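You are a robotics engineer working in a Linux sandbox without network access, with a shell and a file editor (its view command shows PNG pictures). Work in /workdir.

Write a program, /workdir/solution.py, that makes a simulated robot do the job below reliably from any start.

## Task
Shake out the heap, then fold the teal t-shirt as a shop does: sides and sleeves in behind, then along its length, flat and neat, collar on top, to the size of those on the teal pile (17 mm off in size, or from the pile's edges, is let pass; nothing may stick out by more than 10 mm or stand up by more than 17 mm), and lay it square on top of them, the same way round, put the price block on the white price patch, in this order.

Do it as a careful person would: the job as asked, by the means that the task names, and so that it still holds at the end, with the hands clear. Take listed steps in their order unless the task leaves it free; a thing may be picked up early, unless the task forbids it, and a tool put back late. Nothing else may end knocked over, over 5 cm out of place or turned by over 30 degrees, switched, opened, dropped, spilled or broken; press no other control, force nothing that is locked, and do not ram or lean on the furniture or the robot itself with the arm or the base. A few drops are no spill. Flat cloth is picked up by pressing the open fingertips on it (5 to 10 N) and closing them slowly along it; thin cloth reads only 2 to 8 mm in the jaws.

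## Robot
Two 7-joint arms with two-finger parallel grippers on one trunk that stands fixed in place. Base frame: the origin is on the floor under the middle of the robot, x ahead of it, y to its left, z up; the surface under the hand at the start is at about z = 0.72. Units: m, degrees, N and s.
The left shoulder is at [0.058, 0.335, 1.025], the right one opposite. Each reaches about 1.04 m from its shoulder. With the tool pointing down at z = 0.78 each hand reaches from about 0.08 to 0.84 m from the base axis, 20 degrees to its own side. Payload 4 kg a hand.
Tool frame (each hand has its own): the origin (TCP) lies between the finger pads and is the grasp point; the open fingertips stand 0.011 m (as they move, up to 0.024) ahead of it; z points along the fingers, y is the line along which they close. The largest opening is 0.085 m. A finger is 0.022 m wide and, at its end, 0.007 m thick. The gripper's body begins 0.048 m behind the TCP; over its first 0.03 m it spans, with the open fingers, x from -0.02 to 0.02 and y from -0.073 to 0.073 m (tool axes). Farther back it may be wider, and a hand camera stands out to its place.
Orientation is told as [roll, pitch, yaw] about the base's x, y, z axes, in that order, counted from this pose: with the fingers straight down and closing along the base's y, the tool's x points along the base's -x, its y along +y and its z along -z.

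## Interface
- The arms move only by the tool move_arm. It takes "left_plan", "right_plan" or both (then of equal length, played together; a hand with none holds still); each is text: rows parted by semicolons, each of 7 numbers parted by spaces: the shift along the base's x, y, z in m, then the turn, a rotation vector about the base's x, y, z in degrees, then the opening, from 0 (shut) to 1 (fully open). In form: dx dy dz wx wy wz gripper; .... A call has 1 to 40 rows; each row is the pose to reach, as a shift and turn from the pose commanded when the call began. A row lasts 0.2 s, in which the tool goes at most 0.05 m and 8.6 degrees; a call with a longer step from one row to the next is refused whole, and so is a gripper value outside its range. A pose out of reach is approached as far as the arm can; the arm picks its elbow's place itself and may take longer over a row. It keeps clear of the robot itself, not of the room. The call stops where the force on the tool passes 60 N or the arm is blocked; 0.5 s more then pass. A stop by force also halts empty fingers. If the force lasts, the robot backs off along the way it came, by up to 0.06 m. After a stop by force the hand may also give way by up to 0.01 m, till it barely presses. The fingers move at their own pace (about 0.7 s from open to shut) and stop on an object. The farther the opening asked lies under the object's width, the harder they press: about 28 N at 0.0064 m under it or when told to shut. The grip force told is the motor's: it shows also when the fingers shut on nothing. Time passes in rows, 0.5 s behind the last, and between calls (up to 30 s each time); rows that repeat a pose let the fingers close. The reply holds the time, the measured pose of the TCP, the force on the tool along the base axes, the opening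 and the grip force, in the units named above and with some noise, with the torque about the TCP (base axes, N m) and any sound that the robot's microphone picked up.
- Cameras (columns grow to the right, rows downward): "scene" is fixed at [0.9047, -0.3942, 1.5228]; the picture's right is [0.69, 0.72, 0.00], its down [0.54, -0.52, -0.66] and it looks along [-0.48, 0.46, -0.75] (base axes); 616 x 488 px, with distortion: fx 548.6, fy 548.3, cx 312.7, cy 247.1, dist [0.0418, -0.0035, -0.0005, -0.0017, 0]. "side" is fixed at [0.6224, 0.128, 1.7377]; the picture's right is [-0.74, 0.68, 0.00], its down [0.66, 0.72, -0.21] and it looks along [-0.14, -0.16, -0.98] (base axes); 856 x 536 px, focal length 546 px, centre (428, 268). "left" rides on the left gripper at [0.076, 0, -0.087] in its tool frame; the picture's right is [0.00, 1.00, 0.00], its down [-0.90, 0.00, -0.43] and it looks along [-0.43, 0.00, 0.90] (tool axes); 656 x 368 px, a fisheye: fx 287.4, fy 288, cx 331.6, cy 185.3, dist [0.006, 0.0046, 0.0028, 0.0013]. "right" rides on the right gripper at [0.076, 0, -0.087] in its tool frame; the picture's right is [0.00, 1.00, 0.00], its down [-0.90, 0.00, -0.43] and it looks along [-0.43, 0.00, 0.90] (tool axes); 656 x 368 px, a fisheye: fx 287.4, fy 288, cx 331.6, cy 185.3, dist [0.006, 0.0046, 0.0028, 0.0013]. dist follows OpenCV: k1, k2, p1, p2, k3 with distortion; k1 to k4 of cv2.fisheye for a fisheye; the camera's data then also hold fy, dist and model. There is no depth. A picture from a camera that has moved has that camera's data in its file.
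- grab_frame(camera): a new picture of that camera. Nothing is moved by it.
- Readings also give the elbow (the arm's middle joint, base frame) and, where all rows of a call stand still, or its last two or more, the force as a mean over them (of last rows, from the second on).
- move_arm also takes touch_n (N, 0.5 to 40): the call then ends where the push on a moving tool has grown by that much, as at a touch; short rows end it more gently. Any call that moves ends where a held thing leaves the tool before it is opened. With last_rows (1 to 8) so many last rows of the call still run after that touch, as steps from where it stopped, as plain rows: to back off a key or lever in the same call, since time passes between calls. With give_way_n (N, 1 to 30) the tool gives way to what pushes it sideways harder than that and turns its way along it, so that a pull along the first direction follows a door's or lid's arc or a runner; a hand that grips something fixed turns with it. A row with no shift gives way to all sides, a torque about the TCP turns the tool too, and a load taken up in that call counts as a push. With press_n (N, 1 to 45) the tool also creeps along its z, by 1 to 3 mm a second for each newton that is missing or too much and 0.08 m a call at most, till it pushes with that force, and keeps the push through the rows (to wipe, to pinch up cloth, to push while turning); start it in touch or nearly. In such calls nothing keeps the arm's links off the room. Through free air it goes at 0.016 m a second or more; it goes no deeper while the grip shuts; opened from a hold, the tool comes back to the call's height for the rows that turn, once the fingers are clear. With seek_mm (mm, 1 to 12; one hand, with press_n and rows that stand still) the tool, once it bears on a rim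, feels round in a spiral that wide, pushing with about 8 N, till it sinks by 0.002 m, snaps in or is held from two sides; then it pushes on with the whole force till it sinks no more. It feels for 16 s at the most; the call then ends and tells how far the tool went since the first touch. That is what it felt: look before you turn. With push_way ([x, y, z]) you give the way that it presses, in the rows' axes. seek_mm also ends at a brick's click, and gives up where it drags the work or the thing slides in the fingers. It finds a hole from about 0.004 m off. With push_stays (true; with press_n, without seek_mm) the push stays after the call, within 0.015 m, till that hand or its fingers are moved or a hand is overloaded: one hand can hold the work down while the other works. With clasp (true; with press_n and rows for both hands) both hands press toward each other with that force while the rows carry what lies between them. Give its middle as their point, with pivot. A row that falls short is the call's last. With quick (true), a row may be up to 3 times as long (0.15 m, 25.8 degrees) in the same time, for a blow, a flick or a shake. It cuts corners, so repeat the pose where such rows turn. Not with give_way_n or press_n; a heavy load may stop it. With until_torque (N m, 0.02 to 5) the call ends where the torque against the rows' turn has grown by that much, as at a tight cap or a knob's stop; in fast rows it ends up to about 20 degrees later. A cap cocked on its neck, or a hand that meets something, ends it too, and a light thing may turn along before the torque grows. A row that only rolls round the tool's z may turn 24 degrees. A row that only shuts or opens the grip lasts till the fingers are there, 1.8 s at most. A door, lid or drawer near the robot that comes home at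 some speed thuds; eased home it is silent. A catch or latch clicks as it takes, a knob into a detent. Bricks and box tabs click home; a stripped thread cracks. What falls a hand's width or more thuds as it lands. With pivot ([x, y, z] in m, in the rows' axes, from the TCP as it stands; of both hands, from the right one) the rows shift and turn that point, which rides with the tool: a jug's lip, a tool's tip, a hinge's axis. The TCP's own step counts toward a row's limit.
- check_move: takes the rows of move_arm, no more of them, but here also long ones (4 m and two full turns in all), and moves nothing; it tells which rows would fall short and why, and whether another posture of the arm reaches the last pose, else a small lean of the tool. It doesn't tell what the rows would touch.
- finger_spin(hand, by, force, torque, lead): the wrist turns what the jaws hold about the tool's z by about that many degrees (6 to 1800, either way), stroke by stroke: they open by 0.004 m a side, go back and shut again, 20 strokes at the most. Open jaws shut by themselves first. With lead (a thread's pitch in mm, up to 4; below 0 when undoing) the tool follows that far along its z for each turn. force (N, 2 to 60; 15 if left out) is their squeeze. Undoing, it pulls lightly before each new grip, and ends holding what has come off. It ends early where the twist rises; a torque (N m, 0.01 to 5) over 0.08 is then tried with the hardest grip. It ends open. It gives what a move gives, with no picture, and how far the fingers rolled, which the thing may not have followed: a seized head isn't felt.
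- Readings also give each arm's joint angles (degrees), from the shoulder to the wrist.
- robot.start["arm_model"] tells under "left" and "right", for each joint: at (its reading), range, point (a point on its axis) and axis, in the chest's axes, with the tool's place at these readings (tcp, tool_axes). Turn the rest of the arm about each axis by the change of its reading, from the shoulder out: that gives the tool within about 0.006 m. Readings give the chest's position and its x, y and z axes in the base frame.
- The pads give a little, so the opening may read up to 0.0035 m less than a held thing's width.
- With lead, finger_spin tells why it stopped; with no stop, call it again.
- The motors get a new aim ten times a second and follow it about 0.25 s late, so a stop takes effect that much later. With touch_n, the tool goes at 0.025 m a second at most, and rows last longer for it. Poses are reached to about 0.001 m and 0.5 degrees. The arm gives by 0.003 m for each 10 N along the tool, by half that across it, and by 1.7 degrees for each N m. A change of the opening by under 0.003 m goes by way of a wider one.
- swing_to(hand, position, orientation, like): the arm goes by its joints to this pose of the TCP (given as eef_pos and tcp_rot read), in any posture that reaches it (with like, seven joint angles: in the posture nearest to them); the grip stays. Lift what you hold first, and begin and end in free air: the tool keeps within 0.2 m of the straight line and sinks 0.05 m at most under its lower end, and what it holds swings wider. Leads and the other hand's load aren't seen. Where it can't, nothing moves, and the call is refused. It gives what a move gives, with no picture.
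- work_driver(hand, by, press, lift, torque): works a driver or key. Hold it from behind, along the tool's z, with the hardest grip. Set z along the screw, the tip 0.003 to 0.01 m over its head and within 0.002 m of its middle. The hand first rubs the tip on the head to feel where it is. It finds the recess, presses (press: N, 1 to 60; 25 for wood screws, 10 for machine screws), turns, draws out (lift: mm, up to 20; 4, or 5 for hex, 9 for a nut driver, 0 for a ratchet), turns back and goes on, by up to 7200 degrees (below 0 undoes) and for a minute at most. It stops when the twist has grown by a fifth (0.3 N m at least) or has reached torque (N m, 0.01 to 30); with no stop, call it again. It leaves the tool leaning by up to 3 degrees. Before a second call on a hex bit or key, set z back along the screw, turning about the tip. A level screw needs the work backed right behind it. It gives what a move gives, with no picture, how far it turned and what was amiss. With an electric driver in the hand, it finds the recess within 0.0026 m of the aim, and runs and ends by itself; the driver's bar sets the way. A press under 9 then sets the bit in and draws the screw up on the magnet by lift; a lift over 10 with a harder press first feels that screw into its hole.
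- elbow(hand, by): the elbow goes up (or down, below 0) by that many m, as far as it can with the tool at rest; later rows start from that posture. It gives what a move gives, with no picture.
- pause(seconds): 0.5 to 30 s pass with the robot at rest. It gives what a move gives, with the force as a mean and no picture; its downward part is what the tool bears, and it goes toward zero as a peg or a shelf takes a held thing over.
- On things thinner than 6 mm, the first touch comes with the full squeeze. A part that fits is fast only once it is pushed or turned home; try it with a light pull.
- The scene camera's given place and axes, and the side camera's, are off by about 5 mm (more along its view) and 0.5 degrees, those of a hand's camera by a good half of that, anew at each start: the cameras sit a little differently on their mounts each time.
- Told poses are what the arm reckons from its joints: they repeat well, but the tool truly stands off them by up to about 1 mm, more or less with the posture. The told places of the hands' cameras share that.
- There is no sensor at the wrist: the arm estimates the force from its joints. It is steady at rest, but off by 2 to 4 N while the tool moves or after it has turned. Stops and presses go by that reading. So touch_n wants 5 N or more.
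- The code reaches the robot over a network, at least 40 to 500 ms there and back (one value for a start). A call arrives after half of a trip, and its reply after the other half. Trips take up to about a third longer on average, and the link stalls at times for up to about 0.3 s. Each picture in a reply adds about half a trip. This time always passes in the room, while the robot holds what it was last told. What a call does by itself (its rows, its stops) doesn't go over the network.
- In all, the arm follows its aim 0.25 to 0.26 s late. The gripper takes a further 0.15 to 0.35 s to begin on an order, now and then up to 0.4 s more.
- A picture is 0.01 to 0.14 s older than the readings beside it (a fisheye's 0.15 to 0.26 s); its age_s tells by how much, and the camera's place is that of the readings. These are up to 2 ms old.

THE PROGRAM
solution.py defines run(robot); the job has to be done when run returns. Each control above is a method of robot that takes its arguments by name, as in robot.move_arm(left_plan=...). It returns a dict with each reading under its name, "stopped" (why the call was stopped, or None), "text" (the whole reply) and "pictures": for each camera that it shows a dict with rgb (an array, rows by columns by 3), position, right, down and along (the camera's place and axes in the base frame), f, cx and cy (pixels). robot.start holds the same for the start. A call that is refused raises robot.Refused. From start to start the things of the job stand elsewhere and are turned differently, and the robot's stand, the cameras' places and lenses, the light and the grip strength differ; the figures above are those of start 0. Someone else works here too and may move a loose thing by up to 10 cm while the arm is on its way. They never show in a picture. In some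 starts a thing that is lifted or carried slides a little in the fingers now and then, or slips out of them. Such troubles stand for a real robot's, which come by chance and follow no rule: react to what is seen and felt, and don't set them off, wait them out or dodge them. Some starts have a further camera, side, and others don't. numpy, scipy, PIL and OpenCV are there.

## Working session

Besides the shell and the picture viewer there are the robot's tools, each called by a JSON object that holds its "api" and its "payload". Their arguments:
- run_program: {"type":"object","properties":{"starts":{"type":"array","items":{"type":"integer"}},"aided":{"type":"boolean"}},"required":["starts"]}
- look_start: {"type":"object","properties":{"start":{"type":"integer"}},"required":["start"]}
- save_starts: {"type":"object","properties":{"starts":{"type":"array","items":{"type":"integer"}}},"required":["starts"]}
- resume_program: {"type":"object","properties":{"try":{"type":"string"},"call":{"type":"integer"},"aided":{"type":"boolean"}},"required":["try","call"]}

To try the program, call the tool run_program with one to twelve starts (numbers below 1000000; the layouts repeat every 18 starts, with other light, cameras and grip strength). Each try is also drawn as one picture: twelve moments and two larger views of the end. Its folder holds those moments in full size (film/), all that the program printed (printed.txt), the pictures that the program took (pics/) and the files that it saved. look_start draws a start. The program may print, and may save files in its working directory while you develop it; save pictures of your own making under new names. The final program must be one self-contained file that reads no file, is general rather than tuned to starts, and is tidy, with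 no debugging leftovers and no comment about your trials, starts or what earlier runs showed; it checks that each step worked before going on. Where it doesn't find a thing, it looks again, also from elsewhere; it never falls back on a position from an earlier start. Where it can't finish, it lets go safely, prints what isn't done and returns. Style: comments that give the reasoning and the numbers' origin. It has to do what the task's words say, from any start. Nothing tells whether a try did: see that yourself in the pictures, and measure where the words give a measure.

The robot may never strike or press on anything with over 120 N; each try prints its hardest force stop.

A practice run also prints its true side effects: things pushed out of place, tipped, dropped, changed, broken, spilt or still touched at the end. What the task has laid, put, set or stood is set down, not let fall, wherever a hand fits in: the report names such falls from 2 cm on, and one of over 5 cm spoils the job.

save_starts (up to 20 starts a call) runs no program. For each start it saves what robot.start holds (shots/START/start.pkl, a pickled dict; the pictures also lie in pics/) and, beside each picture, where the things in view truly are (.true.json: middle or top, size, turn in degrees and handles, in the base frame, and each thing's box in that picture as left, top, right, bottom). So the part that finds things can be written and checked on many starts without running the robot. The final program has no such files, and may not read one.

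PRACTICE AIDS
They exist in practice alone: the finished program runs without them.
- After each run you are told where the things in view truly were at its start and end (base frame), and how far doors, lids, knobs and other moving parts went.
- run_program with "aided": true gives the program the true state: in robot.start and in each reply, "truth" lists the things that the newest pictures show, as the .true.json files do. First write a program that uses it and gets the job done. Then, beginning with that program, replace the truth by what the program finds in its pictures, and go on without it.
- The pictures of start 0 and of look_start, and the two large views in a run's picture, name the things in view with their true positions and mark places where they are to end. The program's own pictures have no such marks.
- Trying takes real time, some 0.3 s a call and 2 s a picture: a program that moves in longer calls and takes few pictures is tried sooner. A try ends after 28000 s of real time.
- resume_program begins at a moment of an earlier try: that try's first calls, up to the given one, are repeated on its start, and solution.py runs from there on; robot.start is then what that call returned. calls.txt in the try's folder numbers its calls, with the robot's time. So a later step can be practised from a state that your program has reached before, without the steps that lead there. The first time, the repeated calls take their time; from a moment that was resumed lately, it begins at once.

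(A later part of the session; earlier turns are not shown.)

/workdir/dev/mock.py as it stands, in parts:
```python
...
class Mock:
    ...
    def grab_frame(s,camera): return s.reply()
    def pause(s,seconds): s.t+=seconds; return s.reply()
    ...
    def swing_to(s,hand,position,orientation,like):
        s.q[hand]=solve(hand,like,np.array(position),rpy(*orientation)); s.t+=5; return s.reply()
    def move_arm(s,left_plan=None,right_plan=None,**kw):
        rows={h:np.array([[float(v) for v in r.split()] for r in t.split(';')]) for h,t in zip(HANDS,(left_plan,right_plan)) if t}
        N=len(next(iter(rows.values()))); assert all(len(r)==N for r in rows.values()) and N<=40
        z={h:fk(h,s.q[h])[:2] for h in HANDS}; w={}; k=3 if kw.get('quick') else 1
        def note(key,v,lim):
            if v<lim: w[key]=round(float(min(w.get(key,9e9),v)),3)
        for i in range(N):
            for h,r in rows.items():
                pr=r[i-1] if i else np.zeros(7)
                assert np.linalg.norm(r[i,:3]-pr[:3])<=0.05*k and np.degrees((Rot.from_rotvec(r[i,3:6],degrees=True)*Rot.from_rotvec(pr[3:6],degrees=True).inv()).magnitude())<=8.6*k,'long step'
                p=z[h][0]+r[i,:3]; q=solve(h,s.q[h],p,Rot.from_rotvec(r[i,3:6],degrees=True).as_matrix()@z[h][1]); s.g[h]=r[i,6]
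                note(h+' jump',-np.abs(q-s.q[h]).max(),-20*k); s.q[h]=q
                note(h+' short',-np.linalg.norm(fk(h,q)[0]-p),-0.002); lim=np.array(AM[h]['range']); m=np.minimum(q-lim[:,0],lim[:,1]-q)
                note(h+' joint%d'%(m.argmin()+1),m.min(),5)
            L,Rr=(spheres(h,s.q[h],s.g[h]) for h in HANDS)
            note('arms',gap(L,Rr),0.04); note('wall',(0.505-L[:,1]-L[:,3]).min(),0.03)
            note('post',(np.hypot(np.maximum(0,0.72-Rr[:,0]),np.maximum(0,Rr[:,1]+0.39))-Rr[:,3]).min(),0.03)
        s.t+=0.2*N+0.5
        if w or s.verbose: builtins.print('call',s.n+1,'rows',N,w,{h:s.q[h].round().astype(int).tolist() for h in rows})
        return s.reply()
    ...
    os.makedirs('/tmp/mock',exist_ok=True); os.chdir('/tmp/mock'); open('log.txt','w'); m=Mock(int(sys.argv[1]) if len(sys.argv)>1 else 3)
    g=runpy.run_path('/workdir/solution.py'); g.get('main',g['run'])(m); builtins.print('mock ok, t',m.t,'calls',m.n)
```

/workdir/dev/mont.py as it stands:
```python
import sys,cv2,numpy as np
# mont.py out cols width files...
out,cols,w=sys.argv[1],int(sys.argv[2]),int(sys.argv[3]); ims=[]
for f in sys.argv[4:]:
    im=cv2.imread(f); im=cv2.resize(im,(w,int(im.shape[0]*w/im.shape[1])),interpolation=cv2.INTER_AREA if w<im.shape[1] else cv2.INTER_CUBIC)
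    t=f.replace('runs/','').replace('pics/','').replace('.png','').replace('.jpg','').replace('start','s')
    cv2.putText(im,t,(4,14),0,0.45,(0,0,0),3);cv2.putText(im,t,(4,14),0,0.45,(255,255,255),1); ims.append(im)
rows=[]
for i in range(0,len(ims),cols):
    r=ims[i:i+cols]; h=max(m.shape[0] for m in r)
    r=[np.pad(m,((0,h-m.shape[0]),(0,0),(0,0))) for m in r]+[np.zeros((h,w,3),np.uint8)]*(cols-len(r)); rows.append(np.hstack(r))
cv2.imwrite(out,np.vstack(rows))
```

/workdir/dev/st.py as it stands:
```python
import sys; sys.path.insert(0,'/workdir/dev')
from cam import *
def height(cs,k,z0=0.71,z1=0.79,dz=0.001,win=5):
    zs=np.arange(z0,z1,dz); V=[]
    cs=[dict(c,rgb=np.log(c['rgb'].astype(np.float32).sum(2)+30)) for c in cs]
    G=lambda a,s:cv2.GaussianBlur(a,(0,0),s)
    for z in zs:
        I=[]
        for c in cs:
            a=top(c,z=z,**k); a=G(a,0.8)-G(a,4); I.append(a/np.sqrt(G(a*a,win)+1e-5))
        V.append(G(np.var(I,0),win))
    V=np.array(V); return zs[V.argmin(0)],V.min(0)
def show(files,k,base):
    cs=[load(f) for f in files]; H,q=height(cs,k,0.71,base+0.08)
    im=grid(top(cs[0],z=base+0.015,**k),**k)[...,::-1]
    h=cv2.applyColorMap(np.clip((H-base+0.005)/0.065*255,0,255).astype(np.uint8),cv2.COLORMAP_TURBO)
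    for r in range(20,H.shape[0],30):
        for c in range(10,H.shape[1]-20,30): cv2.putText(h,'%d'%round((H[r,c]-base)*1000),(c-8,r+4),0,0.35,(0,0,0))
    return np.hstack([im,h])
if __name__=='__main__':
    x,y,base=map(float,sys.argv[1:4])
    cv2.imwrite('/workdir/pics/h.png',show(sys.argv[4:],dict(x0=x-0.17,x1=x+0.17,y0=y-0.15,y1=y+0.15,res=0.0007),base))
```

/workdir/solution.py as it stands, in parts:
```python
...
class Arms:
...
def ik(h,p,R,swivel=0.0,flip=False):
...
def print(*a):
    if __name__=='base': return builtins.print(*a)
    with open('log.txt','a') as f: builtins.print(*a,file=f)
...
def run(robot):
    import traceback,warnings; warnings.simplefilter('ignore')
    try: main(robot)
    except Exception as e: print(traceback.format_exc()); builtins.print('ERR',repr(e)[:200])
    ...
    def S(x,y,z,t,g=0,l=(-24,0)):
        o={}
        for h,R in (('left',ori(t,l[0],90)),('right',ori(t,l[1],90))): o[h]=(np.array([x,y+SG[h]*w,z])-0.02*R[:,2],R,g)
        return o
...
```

View /workdir/pics/m.png

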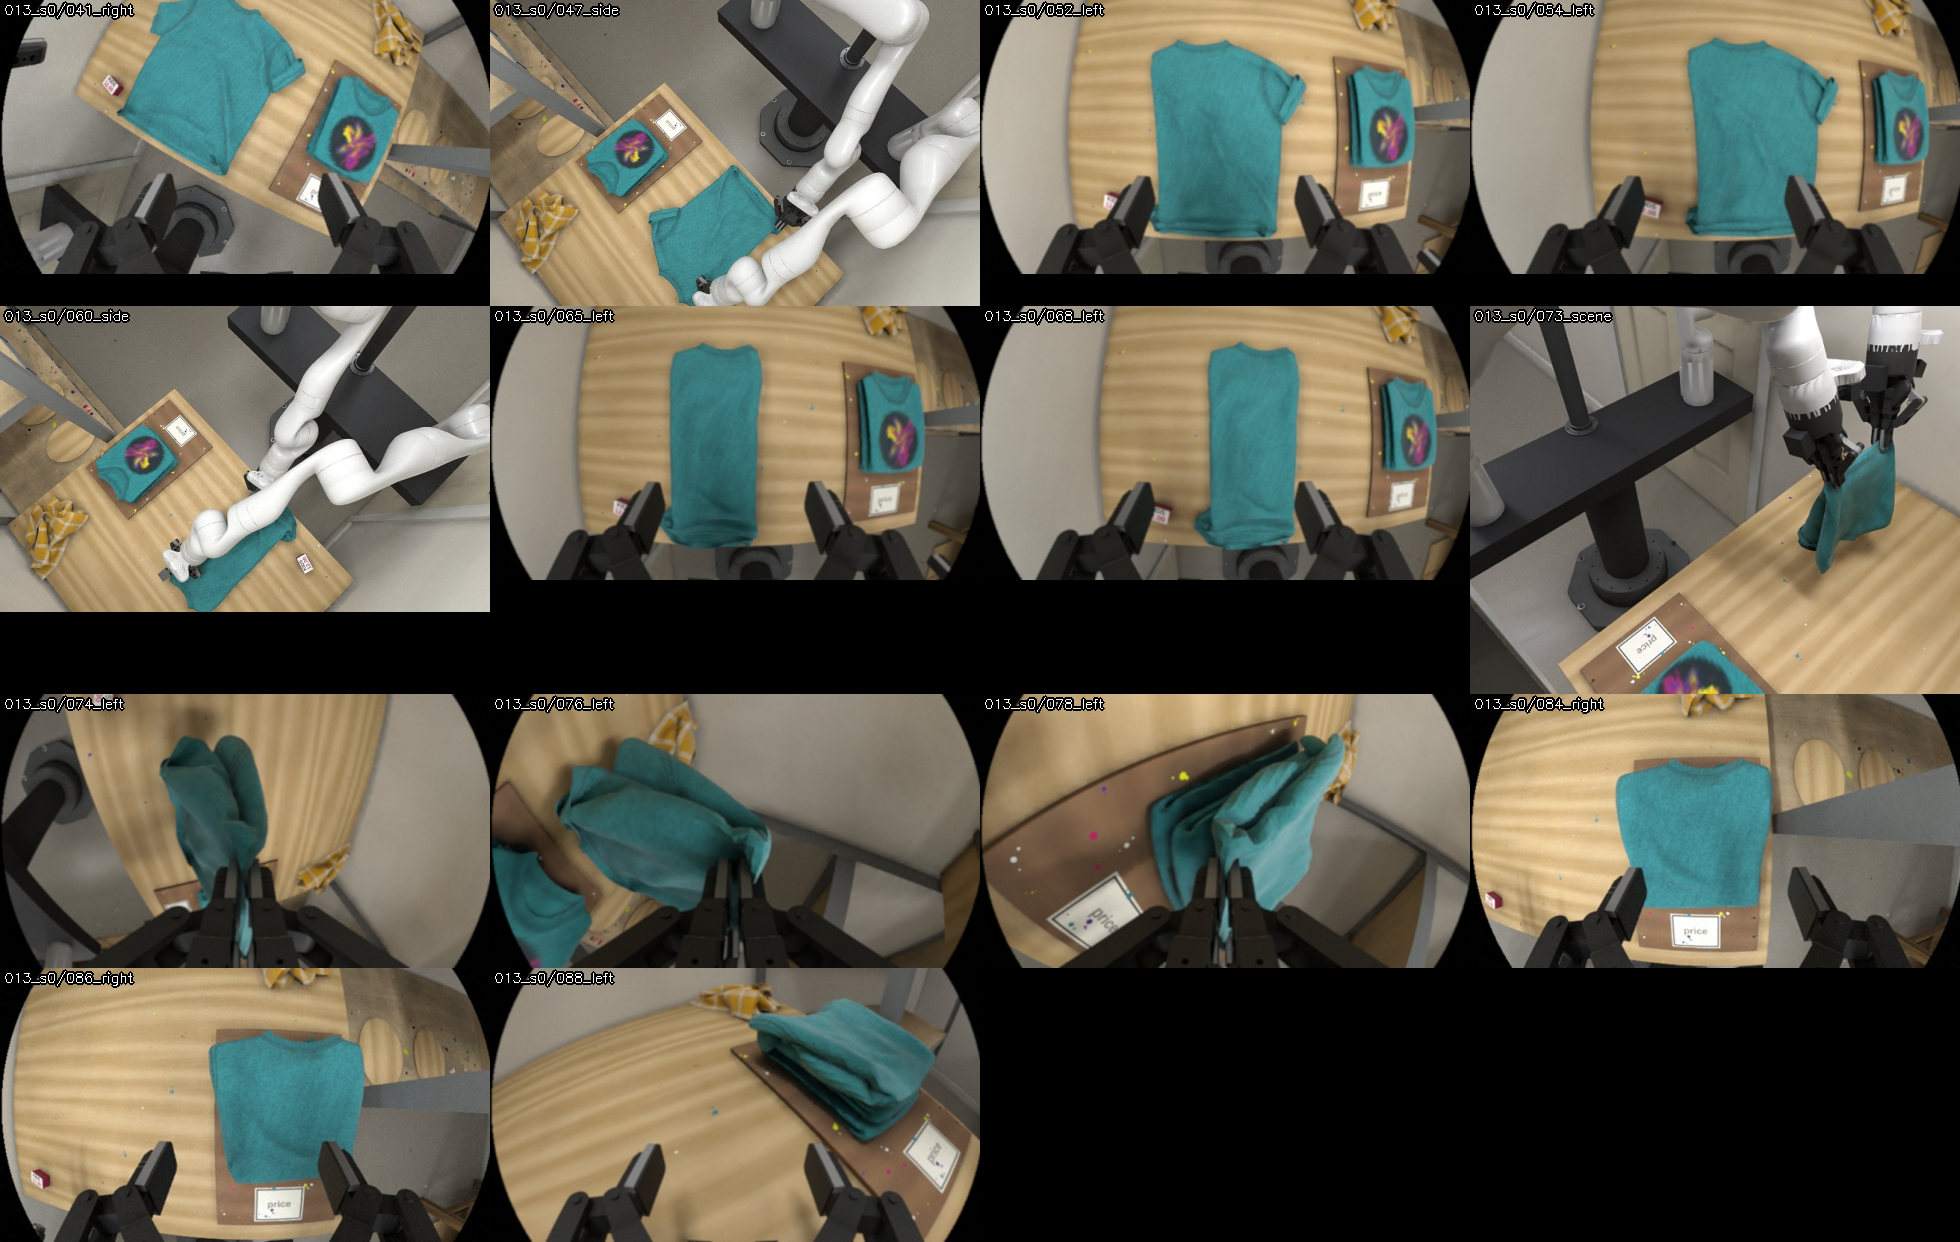

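```bash
cd /workdir; P=runs/013_start0/pics; python3 dev/st.py 0.75 -0.25 0.771 $P/08{4,6}_right.png; cp pics/h.png pics/h1.png; python3 - <<'EOF'
import sys; sys.path.insert(0,'dev')
from st import *
P='runs/013_start0/pics/'
k=dict(x0=0.47,x1=0.95,y0=-0.1,y1=0.32,res=0.001)
cv2.imwrite('pics/h2.png',show([P+'052_left.png',P+'054_left.png'],k,0.72))
cv2.imwrite('pics/h3.png',show([P+'065_left.png',P+'068_left.png'],k,0.72))
EOF
python3 dev/mont.py pics/m.png 2 860 pics/h1.png $P/088_left.png pics/h2.png pics/h3.png
```

```text
(no output)
```

View /workdir/pics/m.png

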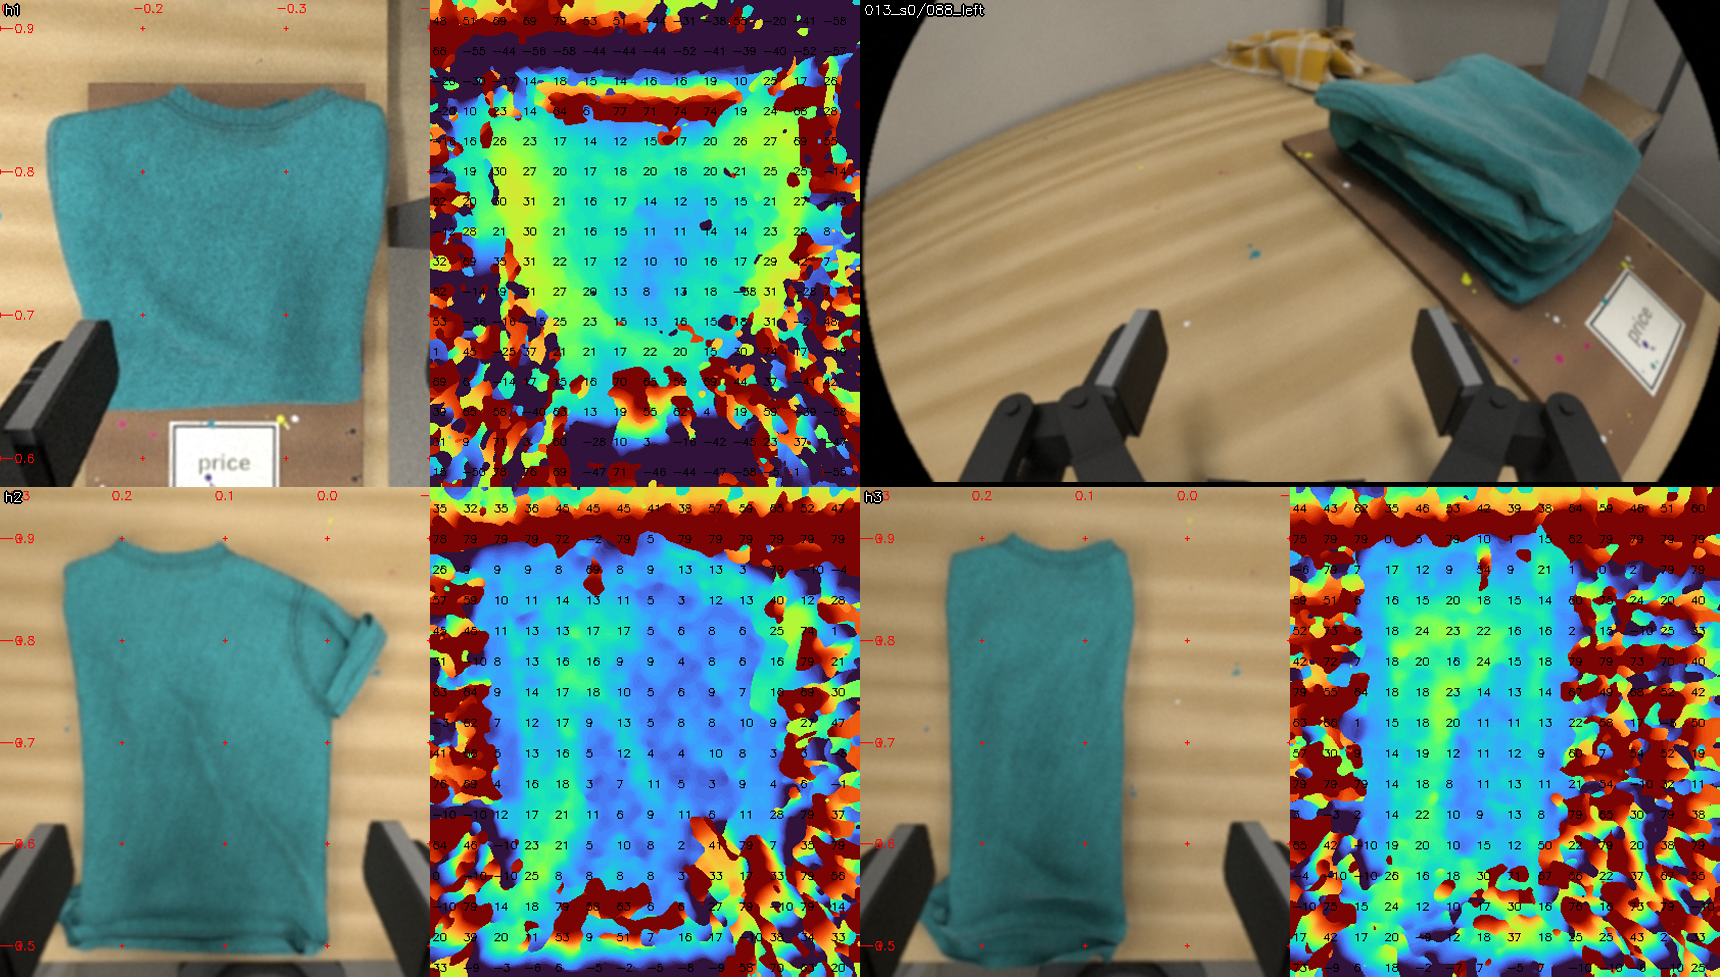

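```bash
cd /workdir; grep -o "lies_open': [0-9.]*" runs/008_start0/log.txt | tail -1; mkdir -p src; cat > src/a_motion.py <<'EOF'
"""Shake out a t-shirt, fold it, lay it on the pile and set the price block on its patch."""
import cv2
import numpy as np
from scipy import ndimage, optimize
from scipy.spatial.transform import Rotation

HANDS = ("left", "right")
OTHER = {"left": "right", "right": "left"}
SIDE = {"left": 1, "right": -1}
UP = np.array([0.0, 0.0, 1.0])
TABLE = 0.72
SHOULDER = {h: np.array([0.058, 0.335 * SIDE[h], 1.025]) for h in HANDS}
UPPER_ARM, FOREARM, HAND = 0.421, 0.314, 0.31
REACH = 0.70
FINGERS_DOWN = np.diag([-1.0, 1.0, -1.0])
FULL_OPENING = 0.085


class Setback(Exception):
    """A step has not worked; the text says what was seen or felt."""


def unit(v):
    return np.asarray(v, float) / np.linalg.norm(v)


def heading(degrees):
    return np.array([np.cos(np.radians(degrees)), np.sin(np.radians(degrees))])


def bearing(v):
    return np.degrees(np.arctan2(v[1], v[0]))


def wrap(degrees, period=360):
    return (degrees + period / 2) % period - period / 2


def above(xy, height):
    return np.array([xy[0], xy[1], TABLE + height])


def tool(azimuth, lean, roll=0, bank=0):
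    """Tool axes: the fingers lean from straight down toward an azimuth."""
    turn = Rotation.from_euler("ZXY", [azimuth, bank, -lean], degrees=True).as_matrix()
    return turn @ FINGERS_DOWN @ Rotation.from_euler("z", 180 + roll, degrees=True).as_matrix()


def tip_ahead(opening):
    return 0.024 - 0.057 + np.sqrt(0.057 ** 2 - (opening * FULL_OPENING / 2 - 0.006) ** 2)


def tips_at(point, axes, opening=0.0):
    """The pose that brings the fingertips' lowest edge to a point."""
    edge = -0.011 * np.clip(axes[2, 0] / 0.15, -1, 1) * axes[:, 0]
    return np.asarray(point) - tip_ahead(opening) * axes[:, 2] - edge, axes, opening


def wrist_distance(hand, pose):
    return np.linalg.norm(pose[0] - HAND * pose[1][:, 2] - SHOULDER[hand])


def reach(hand, point, opening=0.0, lean=0, azimuth=None):
    """The pose with the fingertips at a point that leans least."""
    if azimuth is None:
        azimuth = bearing(point - SHOULDER[hand])
    for angle in np.arange(lean, 100):
        pose = tips_at(point, tool(azimuth, angle), opening)
        if wrist_distance(hand, pose) < REACH:
            return pose
    raise Setback("a place is out of the %s arm's reach" % hand)


def elbow_up_joints(hand, pose):
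    """Joint angles for a pose with the elbow straight above the line from shoulder to wrist."""
    wrist = pose[0] - HAND * pose[1][:, 2] - SHOULDER[hand]
    span, way = np.linalg.norm(wrist), unit(wrist)
    along = (UPPER_ARM ** 2 - FOREARM ** 2 + span ** 2) / (2 * span)
    elbow = along * way + np.sqrt(UPPER_ARM ** 2 - along ** 2) * unit(UP - way * way[2])
    frame, angles = np.eye(3), []
    for link in (elbow, wrist - elbow, pose[1][:, 2]):
        local = frame.T @ unit(link)
        angles += [bearing(local), np.degrees(np.arccos(local[2]))]
        frame = frame @ Rotation.from_euler("ZY", angles[-2:], degrees=True).as_matrix()
    angles.append(bearing(-frame.T @ pose[1][:, 0]))
    s = SIDE[hand]
    return np.array(angles) * [-s, 1, s, 1, s, 1, s]


class Arms:
    """Moves the hands through absolute poses (TCP, axes, opening) and keeps the last readings."""

    def __init__(self, robot):
        self.robot = robot
        self.last = robot.start
        self.opening = {h: min(1.0, self.width(h) / FULL_OPENING) for h in HANDS}

    def pose(self, hand):
        turn = Rotation.from_euler("xyz", self.last[hand + "_tcp_rot"], degrees=True)
        return np.array(self.last[hand + "_eef_pos"]), turn.as_matrix() @ FINGERS_DOWN, self.opening[hand]

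    def tips(self, hand):
        tcp, axes, opening = self.pose(hand)
        return tcp - tips_at(np.zeros(3), axes, opening)[0]

    def shifted(self, hand, shift=(0, 0, 0), opening=None):
        tcp, axes, now = self.pose(hand)
        return tcp + shift, axes, now if opening is None else opening

    def width(self, hand):
        return self.last[hand + "_width"]

    def holds(self, hand):
        return self.width(hand) > 0.0005

    def check_hold(self, *hands):
        for hand in hands:
            if not self.holds(hand):
                raise Setback("the %s hand holds nothing" % hand)

    def look(self, camera):
        return self.robot.grab_frame(camera=camera)["pictures"][camera]

    def wait(self, seconds):
        self.last = self.robot.pause(seconds=seconds)

    def swing(self, hand, pose):
        angles = Rotation.from_matrix(pose[1] @ FINGERS_DOWN).as_euler("xyz", degrees=True)
        self.last = self.robot.swing_to(hand=hand, position=pose[0].tolist(), orientation=angles.tolist(),
                                        like=elbow_up_joints(hand, pose).tolist())

    def move(self, *steps, speed=0.24, **options):
        """Each step gives a pose for one or both hands, and may give its least "rows" or own "speed"."""
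        now = {h: self.pose(h) for h in HANDS if any(h in step for step in steps)}
        rows = []
        for step in steps:
            goal = {h: step.get(h, now[h]) for h in now}
            turn = {h: Rotation.from_matrix(goal[h][1] @ now[h][1].T).as_rotvec() for h in now}
            count = int(np.ceil(max(
                step.get("rows", 1),
                *(np.linalg.norm(goal[h][0] - now[h][0]) / (0.2 * step.get("speed", speed)) for h in now),
                *(np.degrees(np.linalg.norm(turn[h])) / 8 for h in now))))
            for part in np.arange(1, count + 1) / count:
                rows.append({h: (now[h][0] + part * (goal[h][0] - now[h][0]),
                                 Rotation.from_rotvec(part * turn[h]).as_matrix() @ now[h][1],
                                 now[h][2] + part * (goal[h][2] - now[h][2])) for h in now})
            now = goal
        for first in range(0, len(rows), 40):
            plans = {h + "_plan": "; ".join(self.row_text(h, row[h]) for row in rows[first:first + 40]) for h in now}
            self.last = self.robot.move_arm(**plans, **options)
            if self.last["stopped"]:
                if "touch_n" in options:
                    return
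                raise Setback("a move was stopped: %s" % self.last["stopped"])

    def row_text(self, hand, pose):
        tcp, axes, _ = self.pose(hand)
        turn = Rotation.from_matrix(pose[1] @ axes.T).as_rotvec(degrees=True)
        return " ".join("%.5f" % v for v in (*(pose[0] - tcp), *turn, np.clip(pose[2], 0, 1)))


EOF
cat > src/b_see.py <<'EOF'
CELL = 0.001
MAP_CORNER = np.array([0.40, -0.45])
MAP = MAP_CORNER + CELL * np.moveaxis(np.indices((800, 950)), 0, -1)


def project(picture, points):
    """Pixels of base-frame points in a hand camera's picture (OpenCV's fisheye model)."""
    offset = np.asarray(points) - picture["position"]
    x, y, z = (offset @ np.asarray(picture[axis]) for axis in ("right", "down", "along"))
    radius = np.hypot(x, y) + 1e-12
    angle = np.arctan2(radius, z)
    scale = angle * np.polyval([*picture["dist"][::-1], 1], angle ** 2) / radius
    return np.stack([picture["f"] * x * scale + picture["cx"], picture["fy"] * y * scale + picture["cy"]], -1)


def sample(picture, points):
    """The colours that a picture shows at a grid of points; black outside it."""
    pixels = project(picture, points).astype(np.float32)
    return cv2.remap(np.asarray(picture["rgb"], np.float32), pixels, None, cv2.INTER_LINEAR)


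def level(grid, z):
    return np.concatenate([grid, np.full(grid.shape[:-1] + (1,), z)], -1)


def blur(image, sigma):
    return cv2.GaussianBlur(image.astype(np.float32), (0, 0), sigma)


def is_teal(colours):
    r, g, b = np.moveaxis(blur(colours, 1), -1, 0)
    return (g - r > 0.1 * (g + r) + 3) & (b - r > 0.08 * (b + r) + 3) & (b < 1.5 * g)


def disc(radius):
    return cv2.getStructuringElement(cv2.MORPH_ELLIPSE, (2 * radius + 1,) * 2)


def opened(mask, radius):
    return cv2.morphologyEx(mask.astype(np.uint8), cv2.MORPH_OPEN, disc(radius)) > 0


def closed(mask, radius):
    return cv2.morphologyEx(mask.astype(np.uint8), cv2.MORPH_CLOSE, disc(radius)) > 0


def blobs(mask, least):
    """The connected parts of a mask with at least so many cells, largest first."""
    labels, _ = ndimage.label(mask)
    sizes = np.bincount(labels.ravel())[1:]
    return [labels == 1 + i for i in np.argsort(-sizes) if sizes[i] >= least]


def outline(mask):
    contours, _ = cv2.findContours(mask.astype(np.uint8), cv2.RETR_EXTERNAL, cv2.CHAIN_APPROX_NONE)
    return MAP_CORNER + CELL * max(contours, key=len)[:, 0, ::-1]


def filled(polygon):
    cells = np.round((np.asarray(polygon) - MAP_CORNER) / CELL).astype(np.int32)[:, ::-1]
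    return cv2.fillPoly(np.zeros(MAP.shape[:2], np.uint8), [cells]) > 0


def shirt_mask(picture, height=0.005):
    mask = opened(is_teal(sample(picture, level(MAP, TABLE + height))), 3) & (MAP[..., 1] > -0.125)
    parts = blobs(ndimage.binary_fill_holes(mask), 8000)
    if not parts:
        raise Setback("the shirt is not to be seen")
    return parts[0]


def upright_grid(picture, centre, half_width, below, over):
    """A grid of points round a centre in the upright plane that faces the camera."""
    across = np.append(heading(bearing(centre - picture["position"]) + 90), 0)
    z, s = np.meshgrid(np.arange(-below, over, CELL), np.arange(-half_width, half_width, CELL), indexing="ij")
    return centre + z[..., None] * UP + s[..., None] * across


def lowest_tip(picture, holder):
    """The lowest cloth that hangs under a hand, as if it hung as far away as that hand."""
    grid = upright_grid(picture, holder, 0.15, 0.58, -0.2)
    parts = blobs(opened(is_teal(sample(picture, grid)), 2), 500)
    if not parts:
        return None
    points = grid[parts[0]]
    return points[points[:, 2] < points[:, 2].min() + 0.003].mean(0)


def tip_in_depth(first, second, tip):
    """Slides a tip along the first picture's ray till the second shows the same cloth round it."""
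    ray = unit(tip - first["position"])

    def mismatch(point):
        grid = upright_grid(first, point, 0.025, 0.015, 0.025)
        a, b = (blur(is_teal(sample(p, grid)), 2) for p in (first, second))
        return np.mean((a - b) ** 2)

    return min((tip + d * ray for d in np.arange(-0.12, 0.12, 0.002)), key=mismatch)


EOF
cat > src/c_spread.py <<'EOF'
def rest_pose(hand):
    return reach(hand, np.array([0.60, 0.21 * SIDE[hand], 1.08]), 1.0, 25)


def overview(arms):
    arms.move({"left": tips_at([0.70, 0.14, 1.08], tool(0, 25), 1.0)})
    return arms.look("left")


def pinch(arms, grips, opening=0.42):
    """Presses the open fingertips on the cloth at {hand: (place, axes)} and shuts them slowly."""
    def at(height, gap):
        return {h: tips_at(above(xy, height), axes, gap) for h, (xy, axes) in grips.items()}

    arms.move(at(0.10, opening), at(0.015, opening), {**at(0, opening), "rows": 2},
              at(0, opening * 0.5), at(0, 0), at(0.004, 0), at(0.012, 0))
    arms.check_hold(*grips)


def pinch_tip(arms, hand, place):
    pinch(arms, {hand: (place, reach(hand, above(place, 0), lean=10)[1])})


def hang_pose(hand):
    return reach(hand, np.array([0.76, 0.12, 1.41]), lean=45)


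def level_hand(hand, target, back, aside=0.0, rise=0.0, opening=0.7):
    """The TCP so far short of a target, with the fingers level and pointing away from the shoulder."""
    azimuth = bearing(target - SHOULDER[hand])
    tcp = target + np.append(aside * heading(azimuth + 90) - back * heading(azimuth), rise)
    return tcp, tool(bearing(tcp - SHOULDER[hand]), 90), opening


def take_lowest_tip(arms, holder):
    """Hangs the shirt from one hand and grips its lowest tip with the other; returns their distance."""
    hand = OTHER[holder]
    top = hang_pose(holder)[0]
    arms.move({holder: hang_pose(holder), hand: level_hand(hand, top, 0.2, rise=-0.42)})
    arms.check_hold(holder)
    arms.wait(1.0)
    tip = lowest_tip(arms.look(hand), top)
    if tip is None:
        raise Setback("no cloth hangs under the %s hand" % holder)
    pictures = []
    for aside in (0.07 * SIDE[hand], -0.02 * SIDE[hand]):
        arms.move({hand: level_hand(hand, tip, 0.17, aside, -0.06)})
        pictures.append(arms.look(hand))
    tip = lowest_tip(pictures[1], top)
    if tip is None:
        raise Setback("no cloth hangs under the %s hand" % holder)
    tip = tip_in_depth(pictures[1], pictures[0], tip)
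    note("tip", tip.round(3))  # DEV
    arms.move({hand: level_hand(hand, tip, 0.07, rise=-0.02)}, {hand: level_hand(hand, tip, 0.0, rise=-0.02)},
              {hand: level_hand(hand, tip, 0.0, rise=0.008), "rows": 2},
              {hand: level_hand(hand, tip, 0.0, rise=0.008, opening=0.0)})
    arms.check_hold(hand, holder)
    return np.linalg.norm(arms.tips(holder) - arms.pose(hand)[0])


def both(places, shift, height, leans=(0, 0), opening=0.0):
    return {h: reach(h, above(xy + shift, height), opening, lean) for h, xy, lean in zip(HANDS, places, leans)}


def shake(arms, way):
    """Two quick flicks of both hands."""
    out = {h: arms.shifted(h, way) for h in HANDS}
    back = {h: arms.shifted(h) for h in HANDS}
    arms.move(out, back, out, back, back, speed=0.7, quick=True)
    arms.check_hold(*HANDS)


def lay_diagonal(arms, span):
    near = np.array([0.54, -0.03])
    places = (near + 0.96 * span * heading(63), near)
    away = heading(-27)
    arms.move({"left": reach("left", np.array([0.82, 0.28, 1.28]), lean=45),
               "right": reach("right", np.array([0.70, 0.0, 1.0]), lean=60)},
              both(places, 0.15 * away, 0.38, (45, 30)))
    shake(arms, 0.08 * UP)
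    arms.move(both(places, 0.33 * away, 0.34, (45, 30)), both(places, 0.31 * away, 0.28, (45, 30)),
              both(places, 0.04 * away, 0.05, (30, 20)), both(places, 0, 0.02, (30, 20)))
    arms.check_hold(*HANDS)
    arms.move({"left": arms.shifted("left", opening=0.5)}, {"left": arms.shifted("left", (-0.03, 0.02, 0.02), 0.5)},
              {"left": arms.shifted("left", (-0.03, 0.0, 0.2), 0.5)})
    return places


def lay_side(arms, side):
    hem = np.array([0.54, 0.115 + 0.15 * side])
    places = (hem + 0.29 * heading(8 * side), hem)
    way = heading(94 * side)
    run = 0.50 if side > 0 else 0.44
    arms.move(both(places, -run * way, 0.50, (35, 45 if side > 0 else 85)))
    arms.move(both(places, -(run - 0.01) * way, 0.44, (35, 45 if side > 0 else 85)), both(places, -0.15 * way, 0.15, (30, 55)))
    arms.look("left"); arms.look("right")  # DEV
    arms.move(both(places, -0.03 * way, 0.05, (30, 50 if side > 0 else 30)), both(places, 0, 0.02, (30, 50 if side > 0 else 30)))
    arms.check_hold(*HANDS)
    w = np.append(way, 0)
    arms.move(*({h: arms.shifted(h, s, 0.4) for h in HANDS} for s in (0 * w, 0.03 * w - 0.005 * UP, 0.03 * w + 0.15 * UP)))


def main(robot):
    arms = Arms(robot)
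    for hand in HANDS:
        arms.swing(hand, rest_pose(hand))
    mask = shirt_mask(overview(arms))
    rim, middle = outline(mask), MAP[mask].mean(0)
    tip = rim[np.argmax(np.linalg.norm(rim - middle, axis=1))]
    pinch_tip(arms, "left", tip + 0.01 * unit(middle - tip))
    arms.move({"left": arms.shifted("left", 0.15 * UP)})
    span = take_lowest_tip(arms, "left")
    note("span", span)
    places = lay_diagonal(arms, span)
    mask = shirt_mask(overview(arms))
    rim = outline(mask)
    way = heading(-55)
    tip = rim[np.argmax(rim @ way)]
    pinch_tip(arms, "left", tip - 0.014 * way)
    places = (np.array([0.85, 0.08]), np.array([0.57, 0.0]))
    arms.move(both(places, 0, 0.52, (35, 50)))
    shake(arms, 0.08 * UP)
    arms.look("left"); arms.look("right"); arms.look("scene")  # DEV
    side = 1 if variant(robot, 2) else -1
    note("side", side)
    lay_side(arms, side)
    arms.move({"right": reach("right", np.array([0.52, -0.1, 0.9]), 1.0, 40)}, {"right": rest_pose("right")})
    overview(arms)
    arms.move({"left": arms.shifted("left", (0, 0.1, 0))})
    arms.look("left")
EOF
cat > src/z_dev.py <<'EOF'
import time, builtins, os
T0 = time.time()
def note(*a):
    with open('log.txt','a') as f: builtins.print(*a,file=f)
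def variant(robot,n):
    if 'VARIANT' in os.environ: return int(os.environ['VARIANT'])%n
    return int(round(robot.start['left_eef_pos'][0]*1e4)+round(robot.start['right_eef_pos'][1]*1e4))%n
class Spy:
    def __init__(s,robot): s.r=robot; s.start=robot.start; s.Refused=robot.Refused; s.n=0
    def __getattr__(s,name):
        f=getattr(s.r,name)
        def call(**k):
            import traceback
            who='/'.join(fr.name for fr in traceback.extract_stack()[:-1] if fr.name in globals() and fr.name not in ('run','main'))
            r=f(**k); s.n+=1
            if name=='grab_frame':
                t=[o for o in r.get('truth') or [] if o['name']=='teal t-shirt']
                note('#%d look %s %s'%(s.n,k['camera'],who),*[(o['own_corners'],'neck',o['neck'],'top',o['top_z'],'open',o['lies_open']) for o in t])
            elif name!='check_move':
                note('#%d %s %s real %.0f t %.1f'%(s.n,name[:5],who,time.time()-T0,r['t']),'STOP '+str(r['stopped']) if r['stopped'] else '',
                  *['| %s %s w%.1f g%.0f F%s'%(h[0],np.round(r[h+'_eef_pos'],3).tolist(),r[h+'_width']*1e3,r[h+'_gripper_force'],np.round(r[h+'_force']).astype(int).tolist()) for h in HANDS],'@',*[(r[h+'_elbow'],r[h+'_joint angles']) for h in HANDS])
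                if r['stopped']: note(r['text'][:300])
            return r
        return call
def run(robot):
    import traceback,warnings; warnings.simplefilter('ignore')
    try: main(Spy(robot))
    except Exception as e: note(traceback.format_exc()); builtins.print('ERR',repr(e)[:200])
EOF
cat src/[a-z]_*.py > solution.py
python3 - <<'EOF'
s=open('/workdir/dev/mock.py').read()
s=s.replace("g=runpy.run_path('/workdir/solution.py'); g.get('main',g['run'])(m);","g={'__name__':'sol'}; exec(compile(open('/workdir/solution.py').read(),'solution.py','exec'),g)\n    if len(sys.argv)>2: exec(open(sys.argv[2]).read(),g)\n    g.get('main',g['run'])(m);")
s=s.replace("if w or s.verbose: builtins.print('call',s.n+1,","import traceback\n        if w or s.verbose: builtins.print('call',s.n+1,[f'{f.name}:{f.lineno}' for f in traceback.extract_stack()[-4:-2]],")
open('/workdir/dev/mock.py','w').write(s)
EOF
cat > /tmp/patch.py <<'EOF'
lowest_tip=lambda p,top: top+[0.02,0.02,-0.49]
tip_in_depth=lambda a,b,t:t
_m=iter([filled([(0.65,0.1),(0.8,0.02),(0.84,0.15),(0.7,0.22)]),filled([(0.54,-0.03),(0.86,-0.04),(0.92,0.17),(0.74,0.37)])])
shirt_mask=lambda p:next(_m)
EOF
for v in 0 1; do VARIANT=$v python3 dev/mock.py 3 /tmp/patch.py; done
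```

```text
lies_open': 0.87Traceback (most recent call last):
  File "/workdir/dev/mock.py", line 53, in <module>
    if len(sys.argv)>2: exec(open(sys.argv[2]).read(),g)
                        ~~~~^^^^^^^^^^^^^^^^^^^^^^^^^^^^
  File "<string>", line 3, in <module>
  File "solution.py", line 222, in filled
    return cv2.fillPoly(np.zeros(MAP.shape[:2], np.uint8), [cells]) > 0
           ~~~~~~~~~~~~^^^^^^^^^^^^^^^^^^^^^^^^^^^^^^^^^^^^^^^^^^^^
cv2.error: OpenCV(4.12.0) :-1: error: (-5:Bad argument) in function 'fillPoly'
> Overload resolution failed:
>  - fillPoly() missing required argument 'color' (pos 3)
>  - fillPoly() missing required argument 'color' (pos 3)

Traceback (most recent call last):
  File "/workdir/dev/mock.py", line 53, in <module>
    if len(sys.argv)>2: exec(open(sys.argv[2]).read(),g)
                        ~~~~^^^^^^^^^^^^^^^^^^^^^^^^^^^^
  File "<string>", line 3, in <module>
  File "solution.py", line 222, in filled
    return cv2.fillPoly(np.zeros(MAP.shape[:2], np.uint8), [cells]) > 0
           ~~~~~~~~~~~~^^^^^^^^^^^^^^^^^^^^^^^^^^^^^^^^^^^^^^^^^^^^
cv2.error: OpenCV(4.12.0) :-1: error: (-5:Bad argument) in function 'fillPoly'
> Overload resolution failed:
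>  - fillPoly() missing required argument 'color' (pos 3)
>  - fillPoly() missing required argument 'color' (pos 3)
```

```bash
cd /workdir; sed -i 's/\[cells\]) > 0/[cells], 1) > 0/' src/b_see.py; cat src/[a-z]_*.py > solution.py; for v in 0 1; do VARIANT=$v python3 dev/mock.py 3 /tmp/patch.py 2>&1 | tail -12; done; python3 - <<'EOF'
import sys; sys.path.insert(0,'dev'); import base, solution as S, numpy as np
for h in S.HANDS:
    p=S.rest_pose(h); print(S.elbow_up_joints(h,p).round(1), base.ik(h,p[0],p[1]).round(1))
    p=(p[0],S.tool(30,10,20),0); print(S.elbow_up_joints(h,p).round(1), base.ik(h,p[0],p[1]).round(1))
R=S.tool(20,30); print(S.tips_at([0.7,0,0.72],R,0.4)[0], base.tcp((0.7,0),0.72,R,0.4))
EOF
```

```text
call 23 ['main:383', 'shake:330'] rows 5 {'left short': -0.004, 'left joint4': -2.224} {'left': [14, 37, -8, 39, 7, 48, -2], 'right': [55, 6, 26, 81, -7, 44, 6]}
call 27 ['main:387', 'lay_side:355'] rows 9 {'arms': 0.031} {'left': [-4, 37, -5, 38, 4, 57, -1], 'right': [51, 39, -9, 68, -12, -13, 17]}
mock ok, t 55.80000000000001 calls 37
call 23 ['main:383', 'shake:330'] rows 5 {'left short': -0.004, 'left joint4': -2.224} {'left': [14, 37, -8, 39, 7, 48, -2], 'right': [55, 6, 26, 81, -7, 44, 6]}
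mock ok, t 56.80000000000001 calls 37
[13.  16.7 -0.  83.   0.  55.3 -0. ] [12.4 16.3  0.  83.6 -0.3 55.1  0.7]
[ 17.   29.9  -0.   58.4   7.3  84.9 -27.2] [ 16.5  29.3  -0.   59.4   7.3  84.5 -26.8]
[13.  16.7 -0.  83.   0.  55.3  0. ] [12.4 16.3  0.  83.6 -0.3 55.1  0.7]
[11.2 27.8 -0.  61.8 -3.2 81.  -1. ] [10.7 27.3  0.  62.6 -3.3 80.6 -0.4]
[ 6.98178891e-01 -6.62829383e-04  7.45356686e-01] [ 6.98178891e-01 -6.62829383e-04  7.45356686e-01]
```

```bash
cd /workdir; sed -i 's/both(places, 0, 0.52, (35, 50))/both(places, 0, 0.52, (52, 50))/' src/c_spread.py; cat src/[a-z]_*.py > solution.py
```

```text
(no output)
```

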